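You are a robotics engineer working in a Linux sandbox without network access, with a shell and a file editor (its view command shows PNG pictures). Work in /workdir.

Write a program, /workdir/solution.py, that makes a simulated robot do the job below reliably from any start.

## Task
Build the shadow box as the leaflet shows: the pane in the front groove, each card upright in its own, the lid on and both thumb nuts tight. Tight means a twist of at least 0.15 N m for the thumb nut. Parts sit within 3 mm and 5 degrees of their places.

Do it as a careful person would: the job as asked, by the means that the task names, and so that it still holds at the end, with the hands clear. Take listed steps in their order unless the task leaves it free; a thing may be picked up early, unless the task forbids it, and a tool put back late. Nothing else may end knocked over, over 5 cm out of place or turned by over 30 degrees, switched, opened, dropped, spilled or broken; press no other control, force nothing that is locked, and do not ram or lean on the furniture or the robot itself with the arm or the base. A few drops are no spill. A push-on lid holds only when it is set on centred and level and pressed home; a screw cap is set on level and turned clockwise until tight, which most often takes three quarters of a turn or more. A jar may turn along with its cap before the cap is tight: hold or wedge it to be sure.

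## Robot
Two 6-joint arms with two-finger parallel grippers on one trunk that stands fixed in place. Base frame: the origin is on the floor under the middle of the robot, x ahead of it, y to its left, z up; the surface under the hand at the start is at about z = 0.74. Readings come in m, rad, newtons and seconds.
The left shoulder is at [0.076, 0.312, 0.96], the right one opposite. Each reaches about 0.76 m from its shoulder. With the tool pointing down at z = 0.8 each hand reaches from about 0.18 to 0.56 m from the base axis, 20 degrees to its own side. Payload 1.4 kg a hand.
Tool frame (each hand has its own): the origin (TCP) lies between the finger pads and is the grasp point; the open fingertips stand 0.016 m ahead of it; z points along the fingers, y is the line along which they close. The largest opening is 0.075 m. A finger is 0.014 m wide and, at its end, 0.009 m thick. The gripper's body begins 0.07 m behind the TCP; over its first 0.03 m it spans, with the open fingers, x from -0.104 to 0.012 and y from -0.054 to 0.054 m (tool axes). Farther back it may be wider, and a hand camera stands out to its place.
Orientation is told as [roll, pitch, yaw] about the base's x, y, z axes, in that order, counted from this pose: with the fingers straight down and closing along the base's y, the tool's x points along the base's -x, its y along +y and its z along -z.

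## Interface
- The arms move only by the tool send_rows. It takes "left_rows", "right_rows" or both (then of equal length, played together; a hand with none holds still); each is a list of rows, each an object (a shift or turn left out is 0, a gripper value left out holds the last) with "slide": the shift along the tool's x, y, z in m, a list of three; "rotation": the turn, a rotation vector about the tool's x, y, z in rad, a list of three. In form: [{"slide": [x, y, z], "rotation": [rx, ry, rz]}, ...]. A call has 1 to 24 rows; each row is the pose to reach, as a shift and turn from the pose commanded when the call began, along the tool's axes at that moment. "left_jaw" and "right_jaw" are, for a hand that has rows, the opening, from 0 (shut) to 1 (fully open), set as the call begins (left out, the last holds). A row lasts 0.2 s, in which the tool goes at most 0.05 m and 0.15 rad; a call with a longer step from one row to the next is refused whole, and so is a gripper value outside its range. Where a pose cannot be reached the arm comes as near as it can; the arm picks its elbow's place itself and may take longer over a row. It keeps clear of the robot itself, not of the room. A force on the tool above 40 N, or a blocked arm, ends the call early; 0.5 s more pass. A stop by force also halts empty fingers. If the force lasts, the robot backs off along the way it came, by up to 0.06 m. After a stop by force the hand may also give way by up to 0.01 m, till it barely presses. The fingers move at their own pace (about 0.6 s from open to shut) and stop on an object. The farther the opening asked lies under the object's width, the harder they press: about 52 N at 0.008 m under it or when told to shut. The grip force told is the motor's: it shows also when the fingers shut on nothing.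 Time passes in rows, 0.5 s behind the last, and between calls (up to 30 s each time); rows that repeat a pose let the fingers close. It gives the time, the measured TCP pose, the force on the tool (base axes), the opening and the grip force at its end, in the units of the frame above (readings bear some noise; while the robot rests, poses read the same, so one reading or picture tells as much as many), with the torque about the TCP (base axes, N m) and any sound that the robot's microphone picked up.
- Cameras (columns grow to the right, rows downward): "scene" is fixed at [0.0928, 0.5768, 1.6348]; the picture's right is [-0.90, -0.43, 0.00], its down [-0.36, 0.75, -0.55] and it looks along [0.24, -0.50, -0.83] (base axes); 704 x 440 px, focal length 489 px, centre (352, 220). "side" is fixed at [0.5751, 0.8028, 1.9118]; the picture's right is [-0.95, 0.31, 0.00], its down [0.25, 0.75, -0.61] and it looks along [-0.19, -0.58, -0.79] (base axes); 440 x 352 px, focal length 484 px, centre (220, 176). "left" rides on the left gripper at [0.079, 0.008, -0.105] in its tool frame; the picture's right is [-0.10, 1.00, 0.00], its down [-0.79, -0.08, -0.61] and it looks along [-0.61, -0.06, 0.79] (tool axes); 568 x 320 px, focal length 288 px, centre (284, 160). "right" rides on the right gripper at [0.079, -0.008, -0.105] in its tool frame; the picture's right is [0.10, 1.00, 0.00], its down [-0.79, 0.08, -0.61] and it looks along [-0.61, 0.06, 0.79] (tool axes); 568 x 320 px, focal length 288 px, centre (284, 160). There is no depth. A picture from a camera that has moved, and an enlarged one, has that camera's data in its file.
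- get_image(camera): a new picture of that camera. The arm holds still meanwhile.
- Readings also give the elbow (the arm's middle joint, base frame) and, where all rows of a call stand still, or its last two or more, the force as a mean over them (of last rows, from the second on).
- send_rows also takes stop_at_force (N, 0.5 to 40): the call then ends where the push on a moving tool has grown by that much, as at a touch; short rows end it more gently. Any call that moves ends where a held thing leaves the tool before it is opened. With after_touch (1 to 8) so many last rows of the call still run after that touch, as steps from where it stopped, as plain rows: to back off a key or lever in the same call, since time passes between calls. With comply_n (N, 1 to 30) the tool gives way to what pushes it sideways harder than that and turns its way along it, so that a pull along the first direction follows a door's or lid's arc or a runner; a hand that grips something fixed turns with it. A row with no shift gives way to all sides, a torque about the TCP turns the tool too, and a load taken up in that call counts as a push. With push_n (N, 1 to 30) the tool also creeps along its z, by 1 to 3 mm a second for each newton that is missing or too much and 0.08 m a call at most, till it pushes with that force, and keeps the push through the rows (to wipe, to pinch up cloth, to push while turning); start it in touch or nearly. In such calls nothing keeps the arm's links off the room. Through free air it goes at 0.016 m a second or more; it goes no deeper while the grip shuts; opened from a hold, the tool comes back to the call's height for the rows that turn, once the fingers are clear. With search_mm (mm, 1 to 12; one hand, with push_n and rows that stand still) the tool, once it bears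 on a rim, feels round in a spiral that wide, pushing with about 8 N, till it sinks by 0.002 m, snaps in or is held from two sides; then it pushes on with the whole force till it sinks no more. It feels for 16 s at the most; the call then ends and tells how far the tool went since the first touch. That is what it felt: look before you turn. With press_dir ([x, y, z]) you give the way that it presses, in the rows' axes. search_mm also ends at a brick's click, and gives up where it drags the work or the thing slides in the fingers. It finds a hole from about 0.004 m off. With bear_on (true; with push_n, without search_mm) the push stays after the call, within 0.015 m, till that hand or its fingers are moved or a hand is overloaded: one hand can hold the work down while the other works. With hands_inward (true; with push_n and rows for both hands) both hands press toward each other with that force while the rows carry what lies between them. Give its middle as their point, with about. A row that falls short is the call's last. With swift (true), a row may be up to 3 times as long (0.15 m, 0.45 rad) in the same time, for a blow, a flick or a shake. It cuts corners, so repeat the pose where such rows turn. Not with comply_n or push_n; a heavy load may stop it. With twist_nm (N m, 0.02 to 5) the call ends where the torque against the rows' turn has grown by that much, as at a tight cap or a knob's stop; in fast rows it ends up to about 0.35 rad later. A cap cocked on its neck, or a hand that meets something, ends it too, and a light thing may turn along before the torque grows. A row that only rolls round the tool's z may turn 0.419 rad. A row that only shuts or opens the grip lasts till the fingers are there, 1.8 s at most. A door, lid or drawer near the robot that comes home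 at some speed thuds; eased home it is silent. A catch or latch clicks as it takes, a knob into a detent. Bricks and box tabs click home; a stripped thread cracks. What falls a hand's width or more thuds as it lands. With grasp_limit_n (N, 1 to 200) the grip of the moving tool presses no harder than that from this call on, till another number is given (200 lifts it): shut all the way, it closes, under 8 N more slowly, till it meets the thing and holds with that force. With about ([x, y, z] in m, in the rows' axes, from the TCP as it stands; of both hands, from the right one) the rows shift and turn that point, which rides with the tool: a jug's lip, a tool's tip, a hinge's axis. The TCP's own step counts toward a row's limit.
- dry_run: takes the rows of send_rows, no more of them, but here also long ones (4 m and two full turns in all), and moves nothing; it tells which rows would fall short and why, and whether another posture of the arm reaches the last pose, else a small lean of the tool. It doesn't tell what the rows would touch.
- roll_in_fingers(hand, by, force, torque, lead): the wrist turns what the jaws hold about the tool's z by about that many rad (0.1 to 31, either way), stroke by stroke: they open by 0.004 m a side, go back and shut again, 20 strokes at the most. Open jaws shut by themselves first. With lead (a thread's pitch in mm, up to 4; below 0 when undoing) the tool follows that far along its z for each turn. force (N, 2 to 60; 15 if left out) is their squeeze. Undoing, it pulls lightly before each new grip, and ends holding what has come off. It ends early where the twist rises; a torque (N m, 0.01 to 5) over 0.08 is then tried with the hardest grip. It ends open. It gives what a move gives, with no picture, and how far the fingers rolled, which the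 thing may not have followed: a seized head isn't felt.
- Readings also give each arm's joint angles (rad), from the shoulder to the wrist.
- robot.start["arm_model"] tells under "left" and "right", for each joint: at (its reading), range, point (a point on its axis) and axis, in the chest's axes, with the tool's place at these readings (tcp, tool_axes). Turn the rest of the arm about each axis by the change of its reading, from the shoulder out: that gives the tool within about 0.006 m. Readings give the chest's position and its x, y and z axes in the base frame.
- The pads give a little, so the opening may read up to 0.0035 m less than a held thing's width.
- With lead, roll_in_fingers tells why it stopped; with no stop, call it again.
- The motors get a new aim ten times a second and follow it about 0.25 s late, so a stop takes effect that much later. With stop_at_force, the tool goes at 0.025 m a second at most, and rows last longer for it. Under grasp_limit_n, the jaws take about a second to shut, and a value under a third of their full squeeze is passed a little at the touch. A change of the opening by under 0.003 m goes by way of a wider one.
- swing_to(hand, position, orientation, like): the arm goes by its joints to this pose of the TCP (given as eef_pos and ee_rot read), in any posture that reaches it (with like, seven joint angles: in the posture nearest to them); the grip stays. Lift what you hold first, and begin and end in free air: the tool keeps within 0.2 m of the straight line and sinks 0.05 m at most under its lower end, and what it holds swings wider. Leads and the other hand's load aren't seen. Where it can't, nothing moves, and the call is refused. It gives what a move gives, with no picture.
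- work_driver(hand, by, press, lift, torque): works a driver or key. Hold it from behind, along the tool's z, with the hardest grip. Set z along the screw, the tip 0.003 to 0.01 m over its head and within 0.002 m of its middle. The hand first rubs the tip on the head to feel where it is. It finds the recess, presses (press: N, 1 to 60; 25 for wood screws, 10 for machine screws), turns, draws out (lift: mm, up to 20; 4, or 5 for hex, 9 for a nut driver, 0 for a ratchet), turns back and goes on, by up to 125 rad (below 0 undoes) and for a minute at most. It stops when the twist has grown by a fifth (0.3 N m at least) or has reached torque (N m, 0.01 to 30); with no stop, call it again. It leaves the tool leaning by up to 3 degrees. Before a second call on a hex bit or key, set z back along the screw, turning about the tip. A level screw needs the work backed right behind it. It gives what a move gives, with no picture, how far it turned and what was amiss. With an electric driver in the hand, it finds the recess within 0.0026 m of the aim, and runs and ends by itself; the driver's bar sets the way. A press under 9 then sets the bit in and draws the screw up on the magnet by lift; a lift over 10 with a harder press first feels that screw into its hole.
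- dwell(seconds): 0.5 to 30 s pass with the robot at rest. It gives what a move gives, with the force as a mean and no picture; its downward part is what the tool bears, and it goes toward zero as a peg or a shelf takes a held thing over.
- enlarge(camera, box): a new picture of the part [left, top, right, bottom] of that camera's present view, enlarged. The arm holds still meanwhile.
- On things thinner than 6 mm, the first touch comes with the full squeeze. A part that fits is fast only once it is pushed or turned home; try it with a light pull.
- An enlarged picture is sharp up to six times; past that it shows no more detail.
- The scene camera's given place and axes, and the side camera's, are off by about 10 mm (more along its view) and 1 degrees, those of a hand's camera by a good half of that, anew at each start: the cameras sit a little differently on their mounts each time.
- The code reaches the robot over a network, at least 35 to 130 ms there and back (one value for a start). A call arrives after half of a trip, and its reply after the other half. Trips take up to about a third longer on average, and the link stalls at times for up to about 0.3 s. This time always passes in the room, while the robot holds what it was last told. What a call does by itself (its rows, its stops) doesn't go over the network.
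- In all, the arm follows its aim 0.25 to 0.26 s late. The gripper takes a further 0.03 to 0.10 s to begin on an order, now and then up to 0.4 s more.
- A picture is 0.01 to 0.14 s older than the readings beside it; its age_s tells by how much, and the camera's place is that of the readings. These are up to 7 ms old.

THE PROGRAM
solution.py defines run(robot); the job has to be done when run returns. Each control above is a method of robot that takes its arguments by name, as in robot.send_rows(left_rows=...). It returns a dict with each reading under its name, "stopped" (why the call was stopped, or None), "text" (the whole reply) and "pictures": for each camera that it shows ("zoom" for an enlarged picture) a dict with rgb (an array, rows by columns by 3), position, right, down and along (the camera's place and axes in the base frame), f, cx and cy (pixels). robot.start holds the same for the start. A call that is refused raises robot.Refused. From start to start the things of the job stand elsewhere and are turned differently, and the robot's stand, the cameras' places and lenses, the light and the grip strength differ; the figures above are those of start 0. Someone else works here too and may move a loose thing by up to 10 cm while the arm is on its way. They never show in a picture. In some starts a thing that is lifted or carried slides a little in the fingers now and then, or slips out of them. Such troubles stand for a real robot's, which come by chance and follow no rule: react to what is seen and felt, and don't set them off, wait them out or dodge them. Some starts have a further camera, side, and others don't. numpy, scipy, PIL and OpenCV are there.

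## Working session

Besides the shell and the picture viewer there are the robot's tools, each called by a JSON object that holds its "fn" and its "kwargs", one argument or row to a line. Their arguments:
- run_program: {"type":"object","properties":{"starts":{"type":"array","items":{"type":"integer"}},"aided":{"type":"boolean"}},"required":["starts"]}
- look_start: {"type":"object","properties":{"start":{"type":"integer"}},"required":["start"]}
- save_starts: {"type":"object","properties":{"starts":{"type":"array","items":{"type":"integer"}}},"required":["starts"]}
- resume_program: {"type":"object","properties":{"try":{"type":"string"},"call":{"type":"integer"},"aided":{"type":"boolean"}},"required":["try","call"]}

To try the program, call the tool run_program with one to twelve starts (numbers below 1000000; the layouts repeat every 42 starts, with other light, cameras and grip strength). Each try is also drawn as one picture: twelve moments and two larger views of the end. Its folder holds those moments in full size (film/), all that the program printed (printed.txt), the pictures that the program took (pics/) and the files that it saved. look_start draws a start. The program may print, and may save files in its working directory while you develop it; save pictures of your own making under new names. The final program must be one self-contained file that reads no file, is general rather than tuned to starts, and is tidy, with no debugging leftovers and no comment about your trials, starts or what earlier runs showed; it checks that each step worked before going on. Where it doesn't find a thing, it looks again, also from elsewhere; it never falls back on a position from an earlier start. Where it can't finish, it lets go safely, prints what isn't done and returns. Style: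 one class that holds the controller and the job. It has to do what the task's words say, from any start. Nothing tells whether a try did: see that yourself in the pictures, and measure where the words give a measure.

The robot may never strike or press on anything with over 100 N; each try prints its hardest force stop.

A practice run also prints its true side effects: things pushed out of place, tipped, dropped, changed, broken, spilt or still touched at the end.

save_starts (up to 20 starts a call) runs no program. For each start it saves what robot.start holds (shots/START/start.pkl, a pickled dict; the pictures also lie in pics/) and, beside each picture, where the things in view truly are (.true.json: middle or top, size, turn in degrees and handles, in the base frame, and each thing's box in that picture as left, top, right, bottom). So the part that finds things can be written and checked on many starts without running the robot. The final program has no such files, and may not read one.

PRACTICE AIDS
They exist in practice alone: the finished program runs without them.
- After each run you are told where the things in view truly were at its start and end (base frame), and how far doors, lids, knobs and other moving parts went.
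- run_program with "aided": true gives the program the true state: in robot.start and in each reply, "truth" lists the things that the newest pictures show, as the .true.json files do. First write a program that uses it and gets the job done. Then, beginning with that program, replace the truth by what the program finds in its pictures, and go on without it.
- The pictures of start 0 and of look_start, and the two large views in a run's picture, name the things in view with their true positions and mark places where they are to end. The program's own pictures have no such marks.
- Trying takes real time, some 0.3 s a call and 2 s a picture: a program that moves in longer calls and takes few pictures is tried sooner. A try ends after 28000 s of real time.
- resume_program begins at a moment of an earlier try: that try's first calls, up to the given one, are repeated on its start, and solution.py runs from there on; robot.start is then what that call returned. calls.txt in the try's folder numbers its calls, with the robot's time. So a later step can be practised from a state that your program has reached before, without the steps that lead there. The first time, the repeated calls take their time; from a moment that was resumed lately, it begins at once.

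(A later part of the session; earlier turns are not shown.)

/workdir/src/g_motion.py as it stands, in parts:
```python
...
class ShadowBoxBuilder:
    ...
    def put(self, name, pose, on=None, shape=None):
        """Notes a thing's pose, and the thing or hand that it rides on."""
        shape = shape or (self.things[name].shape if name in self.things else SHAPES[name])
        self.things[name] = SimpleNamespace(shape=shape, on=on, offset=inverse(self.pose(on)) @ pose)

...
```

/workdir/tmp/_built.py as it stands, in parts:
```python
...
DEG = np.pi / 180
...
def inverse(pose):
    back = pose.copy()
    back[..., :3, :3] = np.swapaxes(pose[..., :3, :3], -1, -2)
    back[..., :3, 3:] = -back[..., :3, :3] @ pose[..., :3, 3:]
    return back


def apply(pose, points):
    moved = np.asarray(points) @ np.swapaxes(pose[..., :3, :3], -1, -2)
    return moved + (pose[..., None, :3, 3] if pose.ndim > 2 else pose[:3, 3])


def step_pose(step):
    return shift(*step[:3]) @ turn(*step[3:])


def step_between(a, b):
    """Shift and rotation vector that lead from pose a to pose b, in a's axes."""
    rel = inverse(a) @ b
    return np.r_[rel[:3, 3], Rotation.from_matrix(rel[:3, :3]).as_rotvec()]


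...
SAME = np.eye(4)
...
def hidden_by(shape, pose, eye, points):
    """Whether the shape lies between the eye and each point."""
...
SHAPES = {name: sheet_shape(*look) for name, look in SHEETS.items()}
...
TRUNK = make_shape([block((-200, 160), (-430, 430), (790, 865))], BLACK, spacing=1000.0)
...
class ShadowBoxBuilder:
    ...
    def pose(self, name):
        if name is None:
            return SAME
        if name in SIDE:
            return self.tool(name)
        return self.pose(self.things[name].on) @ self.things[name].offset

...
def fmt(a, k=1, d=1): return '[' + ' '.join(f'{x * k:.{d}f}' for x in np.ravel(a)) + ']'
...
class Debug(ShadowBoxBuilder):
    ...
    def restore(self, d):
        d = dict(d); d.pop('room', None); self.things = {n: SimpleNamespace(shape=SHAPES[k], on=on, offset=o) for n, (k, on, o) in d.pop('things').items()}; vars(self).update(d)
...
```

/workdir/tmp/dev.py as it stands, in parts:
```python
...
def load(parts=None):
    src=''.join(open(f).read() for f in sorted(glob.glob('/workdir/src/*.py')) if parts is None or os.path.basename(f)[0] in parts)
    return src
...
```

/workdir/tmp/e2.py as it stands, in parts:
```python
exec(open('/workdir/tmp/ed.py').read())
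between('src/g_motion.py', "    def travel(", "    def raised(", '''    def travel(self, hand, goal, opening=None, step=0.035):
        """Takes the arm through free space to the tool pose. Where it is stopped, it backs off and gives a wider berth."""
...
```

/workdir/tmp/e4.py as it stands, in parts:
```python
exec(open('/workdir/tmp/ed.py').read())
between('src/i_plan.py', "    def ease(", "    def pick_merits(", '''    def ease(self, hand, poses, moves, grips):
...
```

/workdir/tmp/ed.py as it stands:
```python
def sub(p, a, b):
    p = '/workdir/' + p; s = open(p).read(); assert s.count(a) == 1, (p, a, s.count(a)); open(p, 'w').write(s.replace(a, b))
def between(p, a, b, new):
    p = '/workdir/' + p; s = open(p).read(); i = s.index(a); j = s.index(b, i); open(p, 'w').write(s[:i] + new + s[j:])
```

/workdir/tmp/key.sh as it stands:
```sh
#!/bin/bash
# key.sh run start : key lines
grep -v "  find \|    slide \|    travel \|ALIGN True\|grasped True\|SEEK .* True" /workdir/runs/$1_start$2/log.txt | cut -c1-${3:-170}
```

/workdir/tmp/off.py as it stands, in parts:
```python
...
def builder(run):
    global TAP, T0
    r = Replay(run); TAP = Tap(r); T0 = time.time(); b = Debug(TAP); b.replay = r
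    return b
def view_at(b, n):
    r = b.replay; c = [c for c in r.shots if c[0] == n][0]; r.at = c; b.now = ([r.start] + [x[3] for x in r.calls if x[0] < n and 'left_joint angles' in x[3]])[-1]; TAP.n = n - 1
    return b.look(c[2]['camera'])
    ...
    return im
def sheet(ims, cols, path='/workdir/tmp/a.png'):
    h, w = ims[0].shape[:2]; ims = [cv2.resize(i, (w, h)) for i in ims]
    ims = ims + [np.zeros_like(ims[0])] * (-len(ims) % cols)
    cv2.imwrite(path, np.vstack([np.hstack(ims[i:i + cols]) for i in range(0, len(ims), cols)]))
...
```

```bash
cd /workdir && sed -n '/^337.*before first nut/,$p' runs/024_start84/log.txt | cut -c1-210 | head -90
```

```text
337   622s ==  before first nut real 1525s cpu 246s
337   622s GRASP first nut left [-0 0 20] tilt -0
338   629s     travel r [0.390 -0.306 1.237] left [1.4 0.0 1.0] room 0.54 free 82 w 75.1
339   634s     travel l [0.337 -0.094 0.816] left [-0.6 -1.0 -0.8] room 0.10 free 6 w 50.3
340   634s   find first nut [340] share 0.42 n 37 [3.1 -2.3 0.6][-0.2 0.0 -0.1] 0.1s
340   634s   find first nut [340] share 0.41 n 37 [3.1 -2.4 0.6][-0.2 0.0 -0.1] 0.3s
341   636s     slide l [2.5 -3.3 -31.2] left [-0.2 1.4 0.2][-0.1 -0.2 0.3] F [-2.8 5.2 0.9] w 50.3
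342   637s     slide l [1.4 0.0 -24.2] left [-0.3 0.4 2.0][-0.1 -0.2 0.4] F [-1.7 2.1 0.6] w 50.3
343   638s     slide l [0.4 -0.2 -2.0] left [-0.1 0.3 2.0][-0.1 -0.1 0.4] F [-1.3 1.0 1.0] w 50.3
344   639s     slide l [0.3 -0.0 -2.0] left [1.0 -0.3 -0.1][-0.1 -0.1 0.1] F [-2.6 1.7 0.6] w 50.3
345   641s   grasped True w 24.5
346   642s     slide l [0.0 0.0 54.2] left [0.8 -1.6 -0.9][0.0 0.1 -0.1] F [2.0 -2.6 -0.6] w 24.5
347   648s     travel l [0.434 0.104 0.929] left [0.7 -0.4 2.0] room 0.17 free 31 w 24.5
348   655s     travel r [0.447 -0.159 0.981] left [1.8 1.8 0.3] room 0.14 free 100 w 75.1
351   656s   find box [350] share 0.67 n 126 [0.3 -2.6 1.0][-0.5 -1.3 0.2] 1.0s
351   656s   find box [351] share 0.64 n 59 [0.1 -2.1 -0.2][-0.8 -0.9 0.7] 0.9s
351   656s   find left [351, 350] share 0.42 n 62 [2.4 0.4 -3.1][-0.1 -1.2 0.0] 0.2s
351   656s   ALIGN True [2.5 0.4 42.3][-0.2 -0.3 -1.3] mid believed [2.4 0.5 42.3] true [2.7 1.7 42.0] tilt 1
352   661s     slide l [2.0 -1.4 -29.4] left [-0.4 -1.3 -0.2][-0.1 0.1 -0.3] F [-0.2 0.2 -0.7] w 24.5
353   662s     slide l [1.2 -0.6 0.2] left [-0.4 -1.3 -0.2][-0.1 0.1 -0.3] F [0.3 -0.7 -0.7] w 24.5
354   663s     slide l [1.2 -0.6 0.2] left [-0.4 -1.3 -0.2][-0.1 0.1 -0.3] F [-2.1 1.1 -0.5] w 24.5
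355   664s     slide l [1.2 -0.6 0.2] left [-0.7 -0.9 -0.3][-0.0 0.1 -0.2] F [-3.4 0.5 -1.0] w 24.5
356   664s     slide l [1.2 -0.1 0.3] left [-0.1 0.7 -0.3][0.0 -0.0 -0.2] F [3.0 -1.1 -0.2] w 24.5
358   664s   find box [357] share 0.69 n 129 [0.2 -0.8 1.2][0.3 -0.6 -0.4] 1.0s
358   664s   find box [358] share 0.61 n 43 [-0.2 -1.5 0.7][0.2 0.1 0.0] 0.8s
358   664s   find left [358, 357] share 0.35 n 55 [0.4 -0.0 -0.4][-0.1 0.7 0.0] 0.2s
358   664s   find left [358, 357] share 0.36 n 53 [-8.7 -0.2 7.2][0.0 17.4 -0.0] 1.2s
358   664s   ALIGN True [1.1 0.9 13.0][1.0 -0.1 -0.3] mid believed [1.1 0.8 13.0] true [0.5 2.2 12.0] tilt 1
359   670s     slide l [1.2 -0.4 -0.0] left [-0.9 -0.0 -1.1][0.1 -0.7 0.1] F [3.6 -1.5 -0.7] w 24.5
360   671s     slide l [0.6 0.7 1.1] left [0.3 0.1 -0.9][0.2 -0.3 0.3] F [-0.2 0.8 -1.2] w 24.5
361   672s     slide l [-0.2 -0.2 0.9] left [-0.4 -0.0 -1.1][0.1 -0.2 0.2] F [3.3 -0.7 -1.5] w 24.5
362   673s     slide l [0.3 0.3 1.1] left [-0.4 0.1 -0.3][0.0 -0.2 0.2] F [-0.1 -0.4 -1.9] w 24.5
364   673s   find box [363] share 0.49 n 86 [-3.2 0.7 1.5][0.4 -0.0 -0.8] 0.8s
364   673s   find box [364] share 0.61 n 45 [0.0 0.8 -0.4][-0.2 -0.2 -0.2] 0.7s
364   673s   find left [364, 363] share 0.37 n 58 [0.3 0.1 -0.4][0.0 1.2 0.0] 0.2s
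364   673s   find left [364, 363] share 0.33 n 50 [-7.6 -0.2 5.9][0.0 20.2 -0.0] 1.4s
364   673s   ALIGN True [0.4 -0.6 14.5][2.4 -0.0 0.2] mid believed [0.4 -0.9 14.5] true [0.0 0.0 12.0] tilt 1
365   678s     slide l [-0.5 -1.0 -11.4] left [-0.1 -0.8 4.1][-0.3 -0.3 0.1] F [4.6 -1.2 8.2] w 24.5
367   678s   find box [366] share 0.40 n 60 [-1.2 -1.3 0.4][0.8 0.6 -0.9] 0.9s
367   678s   find box [366] share 0.40 n 59 [11.2 -2.2 -1.0][0.6 0.0 -0.7] 2.3s
367   678s   find box [367] share 0.56 n 39 [0.0 0.4 -0.2][-0.1 -0.1 -0.1] 0.6s
367   678s   find left [367, 366] share 0.34 n 54 [0.1 0.0 -0.2][-0.1 3.0 0.0] 0.1s
367   678s   find left [367, 366] share 0.37 n 55 [-8.5 -0.2 8.0][0.1 20.2 -0.1] 1.0s
367   678s   ALIGN True [1.5 -3.6 3.9][21.2 4.2 0.1] mid believed [2.0 -6.1 3.3] true [0.0 0.0 6.0] tilt 0
368   701s   ! send_rows | the left tool went since the first touch: [0.0005, 0.0006, -0.0032] head pan, tilt: [0.077, 1.058]
370   701s   find box [369] share 0.35 n 50 [4.0 -3.3 -1.2][0.9 0.6 -0.8] 1.1s
370   701s   find box [369] share 0.36 n 50 [16.4 -3.5 -0.8][0.8 0.5 -0.8] 1.9s
370   701s   find box [370] share 0.53 n 38 [0.1 0.0 0.2][-0.1 0.0 0.0] 0.7s
370   701s   find left [370, 369] share 0.33 n 43 [-0.1 -0.2 -2.3][0.1 0.6 0.0] 0.2s
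370   701s   find left [370, 369] share 0.19 n 27 [-1.6 -0.1 -5.0][0.1 20.4 -0.0] 1.0s
370   701s   ALIGN False [1.1 -4.2 0.2][20.2 3.9 0.6] mid believed [1.5 -6.5 -0.3] true [0.0 0.0 6.0] tilt 0
371   709s     slide l [0.0 0.0 29.8] left [-3.3 -1.4 -14.7][1.4 -0.1 -0.5] F [-2.6 -1.2 -12.1] w 22.9
372   709s   find box [372] share 0.45 n 74 [3.6 -5.8 -4.5][0.0 1.5 -0.9] 1.0s
373   712s     travel l [0.435 0.102 0.920] left [9.5 7.1 9.3] room 0.54 free 23 w 22.9
374   716s     travel r [0.416 -0.117 0.948] left [-0.7 -0.8 0.9] room 0.56 free 78 w 75.1
377   717s   find box [376] share 0.21 n 33 [-1.1 0.1 2.8][1.0 -0.9 -7.5] 1.2s
377   717s   find box [376] share 0.20 n 31 [-2.9 -0.1 2.6][0.9 -1.0 -7.5] 2.8s
377   717s   find box [377] share 0.01 n 1 [0.0 0.4 -0.5][-0.0 -0.0 -0.0] 0.8s
377   717s   ALIGN False [-3.6 11.7 32.1][3.5 0.7 -0.1] mid believed [-3.5 11.3 32.1] true [-3.6 11.8 27.0] tilt 10
378   724s     slide l [0.0 0.0 5.0] left [-3.9 -2.8 -2.3][0.8 -0.7 -0.4] F [-3.0 2.2 -10.6] w 22.9
379   724s   find box [379] share 0.23 n 35 [-0.1 1.6 3.4][0.9 -1.1 -6.6] 0.7s
379   724s   find box [379] share 0.23 n 35 [-0.2 1.6 3.4][0.9 -1.1 -6.6] 2.0s
379   724s   find box [379] share 0.06 n 11 [100.2 -38.7 4.0][0.2 -1.4 63.3] 2.4s
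379   724s   find box [379] share 0.05 n 10 [100.3 -38.9 4.6][0.2 -1.3 63.3] 0.8s
379   724s   SEEK box False
379   724s HUNT box
380   734s     travel r [0.200 -0.200 1.000] left [-0.9 0.1 -0.8] room 0.06 free 98 w 75.1
382   735s   find box [382] share 0.23 n 12 [30.2 13.4 3.3][1.0 -0.9 -7.4] 2.5s
382   735s   find box [382] share 0.24 n 12 [30.1 13.3 3.1][1.0 -0.9 -7.4] 0.9s
382   735s   SEEK box False
383   741s     travel r [0.360 -0.200 1.000] left [1.3 -3.4 -0.5] room 0.15 free 100 w 75.1
385   742s   find box [382, 385] share 0.24 n 32 [97.9 2.4 4.6][0.8 -1.0 5.3] 5.3s
385   742s   find box [382] share 0.03 n 1 [97.9 2.2 4.8][0.9 -1.0 5.3] 0.8s
385   742s   find box [385] share 0.31 n 29 [98.2 3.3 4.1][0.7 -1.0 5.2] 0.8s
385   742s   SEEK box False
386   752s     travel r [0.280 -0.300 1.000] left [-0.6 0.4 0.2] room 0.14 free 50 w 75.1
388   753s   find box [382, 385, 388] share 0.21 n 59 [-2.7 5.3 3.1][0.9 -1.0 -7.0] 7.9s
388   753s   find box [382] share 0.00 n 0 [-2.7 5.3 3.1][0.9 -1.0 -7.0] 0.1s
388   753s   find box [385] share 0.22 n 41 [-2.8 5.2 3.1][0.8 -1.0 -7.0] 0.9s
388   753s   find box [388] share 0.20 n 18 [-2.8 5.3 3.0][0.9 -1.0 -7.0] 0.6s
388   753s   SEEK box False
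389   768s     travel r [0.300 -0.120 1.000] left [-0.1 -0.2 -1.8] room 0.14 free 82 w 75.1
391   769s   find box 4 share 0.21 n 81 [-6.6 6.3 3.7][0.9 -1.1 -7.0] 9.6s
391   769s   find box [382] share 0.00 n 0 [-6.6 6.3 3.7][0.9 -1.1 -7.0] 0.1s
391   769s   find box [385] share 0.22 n 42 [-5.7 6.4 4.2][0.8 -0.9 -7.0] 1.0s
391   769s   find box [388] share 0.23 n 21 [-6.5 6.4 3.8][0.9 -1.1 -7.1] 0.7s
391   769s   find box [391] share 0.23 n 24 [-6.3 6.2 3.9][0.9 -1.3 -7.4] 0.7s
391   769s   SEEK box False
392   784s     travel r [0.200 -0.100 1.000] left [-2.1 -0.1 1.1] room 0.12 free 47 w 75.1
394   785s   find box 5 share 0.23 n 110 [-6.8 24.0 6.2][0.5 -0.7 -0.5] 11.2s
```

```bash
cd /workdir && ls runs/024_start84 | grep -E "f3(5[0-9]|6[0-9]|7[0-2])" ; cat > tmp/mont.py <<'EOF'
import sys, cv2, numpy as np
# mont.py cols width files...
cols, w = int(sys.argv[1]), int(sys.argv[2])
ims = []
for f in sys.argv[3:]:
    im = cv2.imread(f); im = cv2.resize(im, (w, int(w * 320 / 568)), interpolation=cv2.INTER_AREA)
    cv2.putText(im, '/'.join(f.split('/')[-2:])[-34:], (4, 14), 0, 0.45, (0, 255, 255), 1); ims.append(im)
ims += [np.zeros_like(ims[0])] * (-len(ims) % cols)
cv2.imwrite('/workdir/tmp/a.png', np.vstack([np.hstack(ims[i:i + cols]) for i in range(0, len(ims), cols)]))
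EOF
python tmp/mont.py 2 800 runs/024_start84/f36{6,7}_{box,left}.jpg
```

```text
f350_box.jpg
f350_left.jpg
f351_box.jpg
f351_left.jpg
f357_box.jpg
f357_left.jpg
f358_box.jpg
f358_left.jpg
f363_box.jpg
f363_left.jpg
f364_box.jpg
f364_left.jpg
f366_box.jpg
f366_left.jpg
f367_box.jpg
f367_left.jpg
f369_box.jpg
f369_left.jpg
f370_box.jpg
f370_left.jpg
f372_box.jpg
```

View /workdir/tmp/a.png

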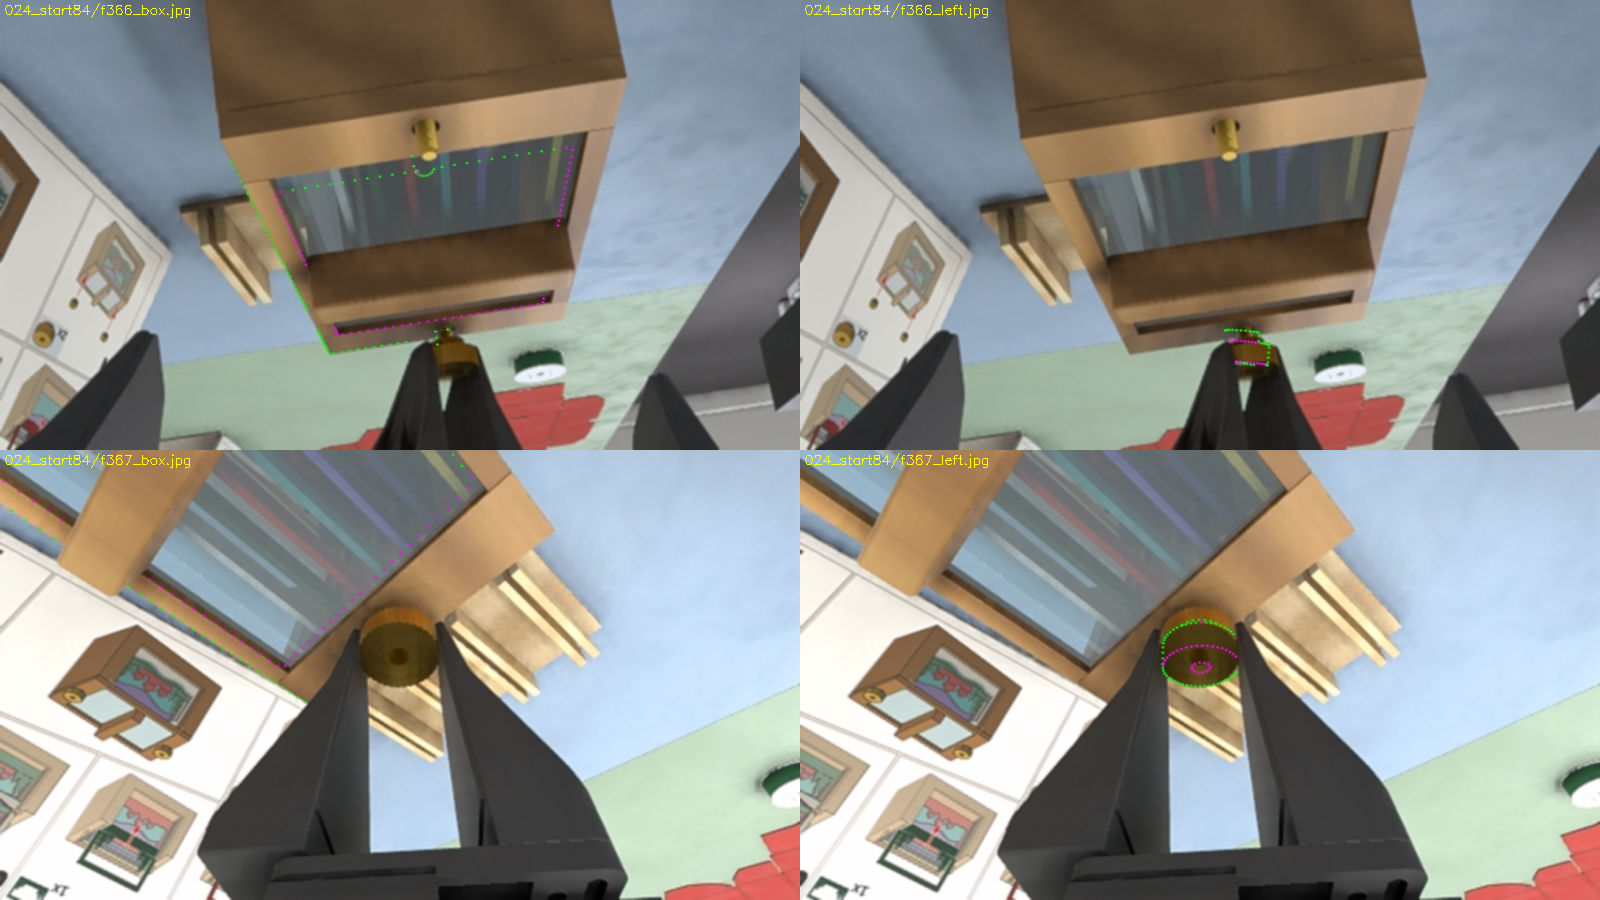

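```bash
cd /workdir && for s in 88 94; do echo "#### $s"; tmp/key.sh 024 $s 170 | grep -v "INSPECT\|==  before\|GRASP" | head -30;  sed -n '/before first nut/,/HUNT/p' runs/024_start$s/log.txt | grep -v "slide" | cut -c1-170 | head -48; done
```

```text
#### 88
 44    62s cal 13 of 14 [-0.8 0.0 0.4 0.8 -1.0 -2.1] [0.2 -0.2 0.7 -0.5 0.7 2.8]
 44    62s cal 14 of 14 [-0.8 0.1 0.3 0.7 -1.0 -2.1] [0.2 -0.2 0.7 -0.4 0.7 2.8]
 45    62s box [0.439 -0.023 0.740] 92 err [-2.9 3.1 2.0] 0.5 tilt 0 ['studs']
 45    62s village holder [0.567 0.205 0.738] -96 err [-3.8 5.2 -2.2] 0.7 tilt 0 ['village', 'snow', 'mountain', 'backing']
 45    62s pane holder [0.541 -0.267 0.739] -78 err [0.7 2.6 -1.2] 0.0 tilt 0 ['pane', 'fir', 'hill', 'sky']
 45    62s lid [0.349 0.232 0.741] 85 err [-9.7 3.1 1.3] 1.5 tilt 0 []
 45    62s first nut [0.288 -0.161 0.743] 2 err [-2.6 2.1 2.9] -68.6 tilt 0 []
 45    62s second nut [0.280 -0.083 0.743] -1 err [-2.8 1.7 3.2] -66.2 tilt 0 []
 45    62s leaflet [0.692 0.025 0.740] -93 err [-86.8 4.3 -98.0] 0.0 tilt 0 []
 45    62s wall -0.44000000000000006
 45    62s ==  survey real 392s cpu 69s
 45    62s SHOVE village holder [-0.6 -44.3 0.0][0.0 0.0 25.0]
 59   114s   shoved, off [-0.4 5.7 -0.4][-1.0 0.3 -0.8] err [-5.3 2.9 -0.4] -0.1 tilt 0
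 59   114s SHOVE pane holder [-13.4 -36.5 0.0][0.0 0.0 15.0]
 73   133s   shoved, off [0.3 4.9 0.3][-0.5 0.6 -0.2] err [-3.2 2.0 0.3] 0.8 tilt 0
286   485s   SEEK pane holder False
286   485s HUNT pane holder
355   608s   ALIGN False [0.4 0.1 20.1][0.0 -0.0 0.1] mid believed [0.4 0.1 20.1] true [-7.0 2.1 23.0] tilt 2
406   690s   ALIGN False [-0.0 -0.0 14.2][-0.3 0.1 0.2] mid believed [-0.0 -0.0 14.0] true [-0.5 -0.9 10.0] tilt 4
408   696s   SEEK box False
408   696s HUNT box
411   708s   SEEK box False
414   712s   SEEK box False
417   722s   SEEK box False
420   734s   SEEK box False
423   746s   SEEK box False
429   771s   ! send_rows | stopped in row 8 (right hand): the force on the tool changed by as much as was asked; the commanded pose now lies on the row's line, as far alo
430   789s   ! send_rows | the right tool went since the first touch: [0.0006, -0.0003, 0.0]
433   794s DONE ['backing', 'sky', 'mountain', 'hill', 'village', 'fir', 'snow', 'pane', 'lid']
433   794s end real 1851s cpu 328s
383   650s ==  before first nut real 1595s cpu 270s
383   650s GRASP first nut right [-0 -0 19] tilt -0
384   657s     travel l [0.300 0.241 1.293] left [0.2 -0.4 -0.8] room 0.14 free 100 w 75.1
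385   659s     travel r [0.288 -0.161 0.817] left [1.6 0.9 -2.3] room 0.86 free 36 w 50.3
386   659s   find first nut [386] share 0.48 n 43 [0.3 1.3 -2.4][-0.1 -0.1 2.0] 0.1s
389   663s   grasped True w 24.0
391   670s     travel r [0.439 -0.102 0.935] left [-1.4 -2.3 1.7] room 0.16 free 31 w 24.0
392   676s     travel l [0.448 0.089 1.001] left [-1.8 -4.0 -3.0] room 0.23 free 43 w 75.1
395   677s   find box [394] share 0.70 n 98 [-1.1 1.4 -3.1][1.0 0.8 -0.7] 1.0s
395   677s   find box [395] share 0.46 n 28 [-2.0 0.9 -0.7][0.7 0.7 -0.9] 0.6s
395   677s   find right [395, 394] share 0.34 n 43 [1.0 -0.1 0.1][0.1 -1.3 0.0] 0.2s
395   677s   find right [395, 394] share 0.26 n 34 [0.7 -0.1 5.4][0.1 -17.0 0.0] 0.8s
395   677s   ALIGN True [-2.5 -2.6 39.5][1.5 1.3 0.7] mid believed [-2.3 -2.8 39.4] true [-3.8 -4.9 46.0] tilt 1
402   685s   find box [401] share 0.69 n 97 [-1.0 -2.5 -3.2][-0.9 0.5 -0.1] 0.9s
402   685s   find box [402] share 0.00 n 0 [-1.4 -0.5 0.5][-0.1 0.2 -0.0] 0.1s
402   685s   find right [402, 401] share 0.36 n 46 [-0.0 0.0 -0.1][0.0 0.1 0.0] 0.2s
402   685s   find right [402, 401] share 0.28 n 37 [-2.4 0.1 3.7][-0.1 -2.8 -0.0] 1.0s
402   685s   ALIGN True [0.4 -0.3 20.4][-4.4 0.6 0.1] mid believed [0.5 0.3 20.2] true [-0.5 -0.9 18.0] tilt 1
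406   690s   find box [405] share 0.33 n 29 [-5.0 -4.2 -5.3][-0.7 -0.9 -0.0] 1.0s
406   690s   find box [405] share 0.33 n 29 [-5.0 -4.3 -5.0][-0.8 -0.8 -0.0] 2.0s
406   690s   find box [406] share 0.00 n 0 [-0.0 -0.0 0.0][0.0 -0.0 -0.0] 0.1s
406   690s   find right [406, 405] share 0.32 n 42 [-1.3 0.2 2.3][-0.0 -2.4 0.0] 0.1s
406   690s   find right [406, 405] share 0.24 n 29 [0.1 0.1 3.3][-0.1 -25.6 -0.0] 0.9s
406   690s   ALIGN False [-0.0 -0.0 14.2][-0.3 0.1 0.2] mid believed [-0.0 -0.0 14.0] true [-0.5 -0.9 10.0] tilt 4
408   696s   find box [408] share 0.00 n 0 [0.0 -4.7 -4.6][-1.0 -0.9 -1.7] 0.3s
408   696s   find box [408] share 0.44 n 15 [-21.9 -2.8 -5.0][-0.8 -0.9 -1.5] 1.4s
408   696s   find box [408] share 0.25 n 19 [-3.3 -3.8 -4.7][-1.0 -0.9 -1.8] 2.8s
408   696s   find box [408] share 0.23 n 18 [-3.2 -3.8 -4.6][-1.0 -0.9 -1.8] 0.9s
408   696s   SEEK box False
408   696s HUNT box
#### 94
 44    65s cal 14 of 14 [1.2 0.2 -0.0 -1.0 0.0 1.4] [-1.7 -0.4 1.3 1.5 0.2 1.3]
 44    65s cal 14 of 14 [1.3 0.4 -0.1 -0.9 0.1 1.5] [-1.6 -0.4 1.4 1.4 0.2 1.4]
 45    65s box [0.428 -0.141 0.740] 179 err [-6.2 -10.3 2.0] -1.7 tilt 0 ['studs']
 45    65s village holder [0.536 0.087 0.737] -74 err [1.6 -13.0 -2.7] -1.0 tilt 0 ['village', 'snow', 'mountain', 'backing']
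 45    65s pane holder [0.488 -0.381 0.740] -85 err [-45.7 -480.9 0.3] -12.2 tilt 0 ['pane', 'fir', 'hill', 'sky']
 45    65s lid [0.330 0.150 0.739] 89 err [-2.1 -6.8 -1.2] -1.2 tilt 0 []
 45    65s first nut [0.450 -0.260 0.739] 1 err [-9.2 -11.3 -1.1] 69.2 tilt 0 []
 45    65s second nut [0.266 -0.360 0.741] 1 err [-12.3 -6.8 0.9] 80.5 tilt 0 []
 45    65s leaflet [0.652 -0.110 0.740] -90  []
 45    65s wall -0.5600000000000002
 45    65s ==  survey real 353s cpu 65s
 45    65s SHOVE box [68.6 -60.4 0.0][0.0 0.0 -74.3]
 61   133s   shoved, off [8.0 -3.1 1.0][0.1 -0.1 0.4] err [-4.0 -8.6 3.0] -1.6 tilt 0
357   675s   ! send_rows | stopped in row 3 (right hand): the force on the tool changed by as much as was asked; the commanded pose now lies on the row's line, as far alo
360   697s   ! send_rows | the right tool went since the first touch: [0.0004, -0.0003, 0.0]
362   697s   ALIGN False [-2.0 -2.1 15.3][-0.0 2.5 0.1] mid believed [-1.7 -2.1 15.1] true [-2.5 0.3 9.0] tilt 1
364   703s   SEEK box False
364   703s HUNT box
367   714s   SEEK box False
370   721s   SEEK box False
373   734s   SEEK box False
376   750s   SEEK box False
379   766s   SEEK box False
390   798s DONE ['backing', 'sky', 'mountain', 'hill', 'village', 'fir', 'snow', 'pane', 'lid']
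390   798s end real 1921s cpu 340s
334   630s ==  before first nut real 1574s cpu 259s
334   630s GRASP first nut right [-0 0 20] tilt -0
335   638s     travel l [0.303 0.231 1.300] left [-2.4 -0.0 -0.1] room 0.14 free 100 w 75.0
336   640s     travel r [0.450 -0.260 0.813] left [-2.7 -1.3 -0.7] room 0.63 free 45 w 49.9
337   640s   find first nut [337] share 0.47 n 41 [-2.4 0.0 2.5][0.1 0.1 -1.2] 0.1s
340   645s   grasped True w 23.1
342   650s     travel r [0.380 -0.149 0.929] left [-0.8 -2.2 1.8] room 0.37 free 31 w 23.1
343   657s     travel l [0.237 -0.024 0.963] left [-0.0 0.1 -0.5] room 0.81 free 56 w 75.0
346   658s   find box [345] share 0.81 n 117 [0.8 0.4 0.8][0.2 0.3 0.1] 1.3s
346   658s   find box [346] share 0.56 n 54 [-2.2 0.0 2.7][0.6 -0.4 -0.1] 0.7s
346   658s   find right [346, 345] share 0.63 n 68 [-0.2 -0.1 0.4][0.1 -0.4 -0.0] 0.1s
346   658s   ALIGN True [3.1 2.3 37.7][-0.9 0.1 -0.3] mid believed [3.2 2.4 37.7] true [1.4 2.5 40.0] tilt 0
353   666s   find box [352] share 0.81 n 117 [2.1 0.2 -1.3][-0.5 1.0 0.3] 1.1s
353   666s   find box [353] share 0.51 n 35 [0.1 0.4 1.1][-0.1 -0.0 -0.1] 0.7s
353   666s   find right [353, 352] share 0.61 n 69 [-0.9 -0.0 1.5][0.1 -0.5 0.0] 0.1s
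353   666s   ALIGN True [-0.4 -2.4 14.5][-0.2 0.6 0.3] mid believed [-0.4 -2.3 14.4] true [-1.5 -0.7 15.0] tilt 0
356   669s   find box [355] share 0.39 n 55 [-2.6 -5.6 -3.9][-0.3 1.3 0.6] 0.8s
356   669s   find box [355] share 0.39 n 55 [-2.6 -5.5 -3.9][-0.3 1.3 0.6] 1.9s
356   669s   find box [356] share 0.16 n 8 [0.6 0.2 0.4][-0.0 0.2 -0.0] 0.6s
356   669s   find right [356, 355] share 0.43 n 51 [-1.6 0.0 2.7][0.0 -1.7 -0.0] 0.1s
356   669s   ALIGN True [-0.1 -1.3 14.5][0.0 0.2 0.3] mid believed [-0.1 -1.3 14.4] true [-1.6 1.3 13.0] tilt 1
357   675s   ! send_rows | stopped in row 3 (right hand): the force on the tool changed by as much as was asked; the commanded pose now lies on the row's line, as far alo
359   675s   find box [358] share 0.28 n 18 [0.7 -8.0 -2.7][-0.1 0.5 -2.5] 0.9s
359   675s   find box [358] share 0.18 n 14 [-12.4 -5.0 -3.2][-0.2 0.5 6.5] 2.0s
359   675s   find box [359] share 0.07 n 3 [0.0 -0.1 0.1][0.0 0.0 0.0] 0.6s
359   675s   find right [359, 358] share 0.45 n 48 [-0.4 -0.0 0.6][0.0 -0.0 0.0] 0.1s
359   675s   ALIGN True [-3.6 -2.0 16.0][-0.2 2.1 0.3] mid believed [-3.3 -2.0 15.8] true [-2.6 1.3 9.0] tilt 1
360   697s   ! send_rows | the right tool went since the first touch: [0.0004, -0.0003, 0.0]
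362   697s   find box [361] share 0.14 n 2 [4.3 3.2 -1.3][0.0 0.8 -0.6] 0.8s
362   697s   find box [361] share 0.15 n 3 [-30.2 -21.0 -0.6][0.1 0.8 8.7] 2.2s
362   697s   find box [362] share 0.30 n 18 [0.5 2.6 0.9][-0.5 -0.0 0.9] 0.7s
362   697s   ALIGN False [-2.0 -2.1 15.3][-0.0 2.5 0.1] mid believed [-1.7 -2.1 15.1] true [-2.5 0.3 9.0] tilt 1
364   703s   find box [364] share 0.15 n 3 [7.1 4.6 -1.4][0.1 0.8 -1.4] 1.0s
364   703s   find box [364] share 0.22 n 5 [-21.9 -13.6 -0.8][0.1 0.8 6.5] 2.2s
364   703s   find box [364] share 0.08 n 4 [-47.2 -69.2 -0.4][-0.1 0.8 -27.0] 3.3s
364   703s   find box [364] share 0.09 n 4 [-47.2 -69.3 -0.4][-0.1 0.9 -27.0] 1.0s
364   703s   SEEK box False
364   703s HUNT box
```

```bash
cd /workdir && python tmp/mont.py 3 600 runs/024_start94/f3{52,53,55,56,58,59,61,62,64}_box.jpg
```

```text
(no output)
```

View /workdir/tmp/a.png

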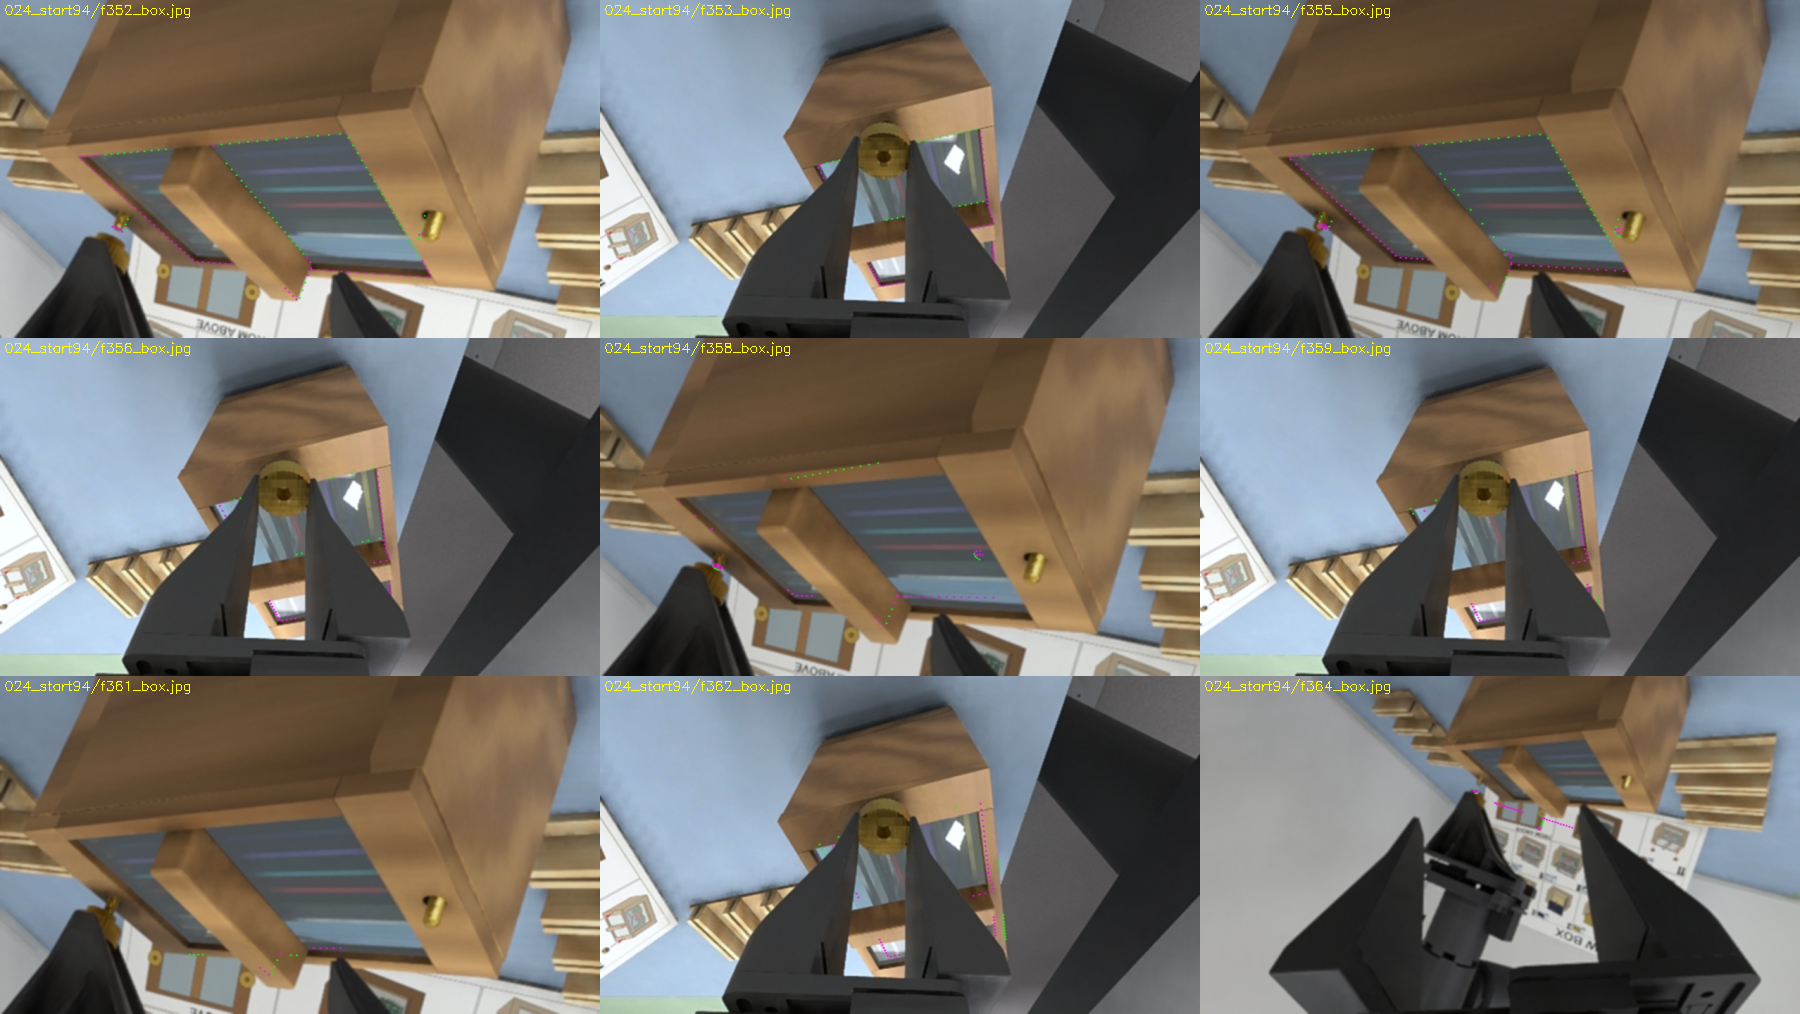

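```bash
cd /workdir && cat > tmp/k1.py <<'EOF'
exec(open('/workdir/tmp/off.py').read())
b = builder('/workdir/runs/024_start94'); st = b.replay.states; print(sorted(st))
b.restore(st[334])
v = view_at(b, 352)
for n in b.things: print(n, b.things[n].on, fmt(b.pose(n)[:3, 3], 1, 3), fmt(Rotation.from_matrix(b.pose(n)[:3,:3]).as_rotvec(), 1/DEG))
pts = apply(b.pose('box'), SHAPES['box'].points); eye = v.pose[:3, 3]
for n, (s, p) in [(f'arm{i}', a) for i, a in enumerate(v.arms)] + [('trunk', (TRUNK, SAME))] + [(n, (t.shape, b.pose(n))) for n, t in b.things.items()]:
    print(n, hidden_by(s, p, eye, pts).mean().round(2))
print(TRUNK.planes, eye)
EOF
python tmp/k1.py
```

```text
[45, 91, 120, 149, 176, 205, 233, 259, 304, 334]
box None [0.359 -0.073 0.741] [-0.4 -0.1 106.0]
studs box [0.359 -0.073 0.741] [-0.4 -0.1 106.0]
village holder None [0.532 0.088 0.738] [-0.9 -0.1 -74.9]
village box [0.364 -0.071 0.759] [0.1 -0.3 -74.0]
snow box [0.387 -0.065 0.759] [0.1 -0.3 -74.0]
mountain box [0.341 -0.078 0.759] [0.1 -0.3 -74.0]
backing box [0.318 -0.084 0.759] [0.1 -0.3 -74.0]
pane holder None [0.486 -0.382 0.740] [-0.2 -0.1 -84.8]
pane box [0.399 -0.061 0.759] [-0.4 -0.1 106.0]
fir box [0.376 -0.068 0.759] [-0.4 -0.1 106.0]
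hill box [0.353 -0.074 0.759] [-0.4 -0.1 106.0]
sky box [0.330 -0.081 0.759] [-0.4 -0.1 106.0]
lid box [0.358 -0.073 0.859] [-0.4 -0.1 106.0]
first nut None [0.450 -0.260 0.739] [-0.1 -0.1 1.2]
second nut None [0.266 -0.360 0.741] [-0.1 0.2 1.5]
leaflet None [0.652 -0.110 0.740] [0.0 0.0 -90.0]
arm0 0.0
arm1 0.0
arm2 0.0
arm3 0.0
arm4 0.0
arm5 0.0
arm6 0.0
arm7 0.0
arm8 0.0
arm9 0.0
trunk 0.0
box 0.86
studs 0.02
village holder 0.0
village 0.08
snow 0.1
mountain 0.16
backing 0.25
pane holder 0.0
pane 0.0
fir 0.08
hill 0.13
sky 0.25
lid 0.54
first nut 0.0
second nut 0.0
leaflet 0.0
[array([[-1.   ,  0.   ,  0.   , -0.2  ],
       [ 0.   , -1.   ,  0.   , -0.43 ],
       [ 0.   ,  0.   , -1.   ,  0.79 ],
       [ 0.   ,  0.   ,  1.   , -0.865],
       [ 0.   ,  1.   ,  0.   , -0.43 ],
       [ 1.   ,  0.   ,  0.   , -0.16 ]])] [0.1191 0.0386 0.9893]
```

```bash
cd /workdir && cat > tmp/k2.py <<'EOF'
exec(open('/workdir/tmp/off.py').read())
for s in (84, 86, 88, 90, 94, 96, 97, 98, 99, 101):
    st = pickle.load(open(f'/workdir/runs/024_start{s}/dump.pkl', 'rb'))[0]
    print(s, ' '.join(f"{abs(d['things']['box'][2][:3,:3].T @ d['things']['box'][2][:3,:3] - np.eye(3)).max():.0e}" for n, d in list(sorted(st.items()))[:13]))
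EOF
python tmp/k2.py
```

```text
84 2e-16 2e-14 4e-13 5e-12 2e-10 9e-09 4e-07 1e-05 6e-04 4e-03
86 4e-16 5e-14 7e-13 3e-11 1e-09 5e-08 2e-06 2e-04 8e-03
88 3e-18 5e-14 8e-13 1e-11 5e-10 2e-08 2e-06 8e-05 2e-03 1e-02
90 4e-16 3e-14 3e-12 1e-10 6e-09 2e-07 9e-06 4e-04
94 7e-16 3e-14 1e-12 3e-11 1e-09 5e-08 2e-06 9e-05 1e-03 8e-03
96 2e-16 2e-14 3e-13 1e-11 5e-10 2e-08 9e-07 4e-05 1e-03
97 2e-16 2e-14 8e-13 3e-11 1e-09 6e-08 2e-06 1e-04 4e-03
98 3e-16 1e-14 5e-13 2e-11 9e-10 4e-08 1e-06 6e-05 6e-05 4e-04 3e-03 3e-03 3e-03
99 4e-16 4e-14 2e-12 7e-11 3e-09 3e-09
101 2e-16 7e-14 1e-12 1e-10 4e-09 2e-07 7e-06 7e-04
```

```bash
cd /workdir && python - <<'EOF'
exec(open('tmp/ed.py').read())
sub('src/g_motion.py', "offset=inverse(self.pose(on)) @ pose)", "offset=step_pose(step_between(self.pose(on), pose)))")
EOF
sed -n '/before village/,$p' runs/024_start99/log.txt | cut -c1-330 | head -50
```

```text
180   318s ==  before village real 857s cpu 138s
180   318s GRASP village left [-8 0 100] tilt -30
181   325s     travel r [0.384 -0.210 1.249] left [-0.5 -1.2 -0.9] room 0.54 free 100 w 74.9
182   327s     travel l [0.443 0.189 0.902] left [1.5 -0.4 0.3] room 0.62 free 38 w 33.8
183   327s   find village holder [183] share 0.70 n 321 [0.3 -0.3 -1.8][-0.0 0.0 -0.2] 0.3s
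184   329s     slide l [1.4 -0.6 -32.5] left [-1.1 2.1 -0.0][-0.2 -0.4 0.3] F [-0.2 0.1 1.0] w 33.8
185   331s     slide l [2.2 -0.7 -23.5] left [-0.9 0.1 0.7][-0.1 -0.4 0.2] F [0.5 -0.4 1.3] w 33.8
186   332s   grasped True w 1.6
187   335s   ! send_rows | stopped in row 9 (left hand): the held thing left the tool; the commanded pose is now the measured one
187   335s SLIPPED ['village']
187   335s ==  slipped real 877s cpu 139s
188   335s [{'name': 'village card', 'centre': [0.467, 0.175, 0.809], 'size': [0.14, 0.003, 0.1], 'yaw': -83.0, 'tilt': 32, 'foot_top_z': [0.766, 0.852]}]
190   338s     slide l [0.0 0.0 60.0] left [1.5 -0.4 0.6][0.1 0.1 -0.2] F [-2.7 0.1 -1.3] w 16.4
191   343s     travel l [0.425 0.209 0.922] left [0.4 0.0 1.1] room 0.33 free 56 w 74.7
193   344s   find village holder [193] share 0.29 n 370 [1.1 0.0 -0.6][0.6 -0.4 0.3] 0.5s
193   344s   find village holder [193] share 0.29 n 370 [1.0 0.0 -0.5][0.5 -0.5 0.3] 1.2s
193   344s   find village holder [193] share 0.26 n 326 [0.9 0.0 -0.2][0.0 -0.6 -0.3] 1.6s
193   344s   find village holder [193] share 0.29 n 372 [1.2 -0.0 -0.6][0.4 -1.2 0.0] 0.5s
193   344s   SEEK village holder False
194   351s     travel l [0.310 0.242 1.173] left [-0.3 1.2 0.6] room 0.14 free 100 w 74.7
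195   352s     travel r [0.384 -0.210 1.249] left [-0.7 -0.1 -1.7] room 0.54 free 100 w 74.9
195   352s DONE ['backing', 'sky', 'mountain', 'hill']
195   352s end real 905s cpu 146s
```

```bash
cd /workdir && sed -n '/before pane/,$p' runs/024_start101/log.txt | grep -v "slide" | cut -c1-200 | head -70
```

```text
270   488s ==  before pane real 1217s cpu 211s
270   488s GRASP pane right [-3 0 102] tilt -10
271   495s     travel r [0.397 -0.247 0.905] left [-1.7 0.3 -0.6] room 0.23 free 42 w 33.9
272   495s   find pane holder [272] share 0.89 n 328 [-3.2 0.6 -0.9][0.6 0.1 0.1] 0.2s
275   500s   grasped True w 1.5
277   505s     travel r [0.306 -0.115 0.993] left [0.2 0.4 0.1] room 0.20 free 33 w 1.5
278   509s     travel l [0.380 0.068 0.968] left [0.4 1.3 -0.4] room 0.23 free 62 w 75.1
281   509s   find box [280] share 0.65 n 661 [1.5 0.9 2.6][-0.9 -0.4 -0.9] 1.1s
281   509s   find box [281] share 0.49 n 630 [2.0 1.2 0.8][-0.0 -0.4 -0.3] 1.0s
281   509s   find right [281, 280] share 0.75 n 181 [2.0 -0.2 4.9][-0.1 -0.3 -0.3] 0.3s
281   509s   ALIGN True [-0.5 -1.2 127.6][0.1 0.1 0.1] mid believed [-0.4 -1.3 127.6] true [-0.4 -0.7 127.0] tilt 0
284   514s   find box [283] share 0.67 n 682 [-0.1 -0.0 1.7][-0.9 -0.0 -0.7] 1.1s
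284   514s   find box [284] share 0.51 n 643 [-0.2 0.1 -0.5][-0.1 -0.0 -0.0] 1.1s
284   514s   find right [284, 283] share 0.71 n 180 [-0.5 0.2 -0.2][0.2 0.3 0.0] 0.3s
284   514s   ALIGN True [-0.5 -0.7 105.9][-0.2 0.3 0.1] mid believed [-0.2 -0.5 106.0] true [0.4 -0.2 106.0] tilt 0
287   520s   find box [286] share 0.66 n 676 [0.4 -0.7 1.8][-1.0 0.0 -0.6] 1.2s
287   520s   find box [287] share 0.51 n 658 [0.6 -0.1 0.5][0.1 0.2 0.0] 1.1s
287   520s   find right [287, 286] share 0.67 n 138 [-0.7 0.3 -0.7][0.2 0.3 0.2] 0.3s
287   520s   ALIGN True [-1.2 -0.7 87.6][-0.6 0.1 -0.2] mid believed [-1.1 -0.2 87.6] true [-1.0 0.1 87.0] tilt 0
290   525s   find box [289] share 0.68 n 705 [-1.1 -1.7 -0.1][-1.2 0.0 -0.6] 1.2s
290   525s   find box [290] share 0.59 n 721 [-1.5 -1.1 0.5][-0.1 0.3 -0.0] 1.1s
290   525s   find right [290, 289] share 0.64 n 128 [0.5 -0.5 -2.3][-0.1 -0.0 -0.2] 0.3s
290   525s   ALIGN True [-0.9 -0.6 56.7][0.1 0.0 -0.2] mid believed [-0.9 -0.7 56.8] true [-0.4 -0.7 55.0] tilt 0
295   534s   find box [294] share 0.72 n 760 [0.6 -3.5 -2.5][-1.3 -0.3 -0.7] 1.3s
295   534s   find box [295] share 0.53 n 615 [-1.8 0.3 -0.2][-0.1 -0.1 0.0] 1.0s
295   534s   find pane [295, 294] share 0.60 n 117 [-0.3 -0.4 -0.2][-0.3 -0.0 -0.3] 0.2s
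295   534s   find pane [295, 294] share 0.50 n 101 [0.1 -0.6 7.2][-0.2 -0.1 -0.3] 0.2s
295   534s   find pane [295, 294] share 0.47 n 98 [0.1 -0.7 11.9][-0.1 -0.4 -0.3] 0.2s
295   534s   find pane [295, 294] share 0.47 n 103 [0.1 -0.8 18.8][0.0 0.3 -0.2] 0.2s
295   534s   INSPECT pane [4.4 0.2 0.2] true [0.4 -0.2 0.0] yaw -32.0 tilt 0 box [0.333, -0.082] -32.0
296   543s     travel l [0.379 0.069 0.903] left [0.7 0.2 -1.8] room 0.23 free 69 w 75.1
299   544s   find box [298] share 0.45 n 492 [3.4 -8.8 -3.3][-1.8 -0.4 0.1] 1.0s
299   544s   find box [298] share 0.45 n 498 [3.9 -8.0 -3.0][-1.8 -0.5 0.5] 1.9s
299   544s   find box [299] share 0.07 n 80 [1.6 -8.8 -2.6][-1.3 -0.7 -0.1] 0.8s
299   544s   find pane [299, 298] share 0.64 n 108 [0.0 -0.1 -2.0][-0.6 1.4 1.0] 0.2s
299   544s   find pane [299, 298] share 0.58 n 113 [-0.3 1.0 0.2][0.1 -0.5 0.7] 0.2s
299   544s   find pane [299, 298] share 0.33 n 70 [0.3 0.7 8.9][0.2 0.6 0.7] 0.2s
299   544s   find pane [299, 298] share 0.36 n 78 [-0.1 0.5 21.4][0.4 1.4 0.7] 0.2s
299   544s   INSPECT pane [4.4 -3.2 0.5] true [0.4 -0.2 0.0] yaw -32.0 tilt 0 box [0.333, -0.082] -32.0
301   554s   ! send_rows | stopped in row 15 (right hand): the force on the tool changed by as much as was asked; the commanded pose now lies on the row's line, as far along as the tool got
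305   562s   ! send_rows | stopped in row 14 (right hand): the force on the tool changed by as much as was asked; the commanded pose now lies on the row's line, as far along as the tool got
308   570s     travel l [0.327 0.239 1.020] left [-0.7 1.0 -1.2] room 0.54 free 100 w 75.1
309   572s     travel r [0.332 -0.231 1.024] left [-0.2 0.1 0.1] room 0.54 free 100 w 75.1
309   572s DONE ['backing', 'sky', 'mountain', 'hill', 'village', 'fir', 'snow']
309   572s end real 1393s cpu 243s
```

```bash
cd /workdir && ls runs/024_start99/pics | tail -6; python - <<'EOF'
import cv2, glob, numpy as np
p = sorted(glob.glob('/workdir/runs/024_start99/pics/*.png'))[-3:]
ims = [cv2.imread(f) for f in p]; ims = [cv2.resize(i, (int(i.shape[1] * 440 / i.shape[0]), 440)) for i in ims]
cv2.imwrite('/workdir/tmp/a.png', np.hstack(ims[:]))
EOF
```

```text
212_left.json
212_left.png
218_scene.json
218_scene.png
223_left.json
223_left.png
```

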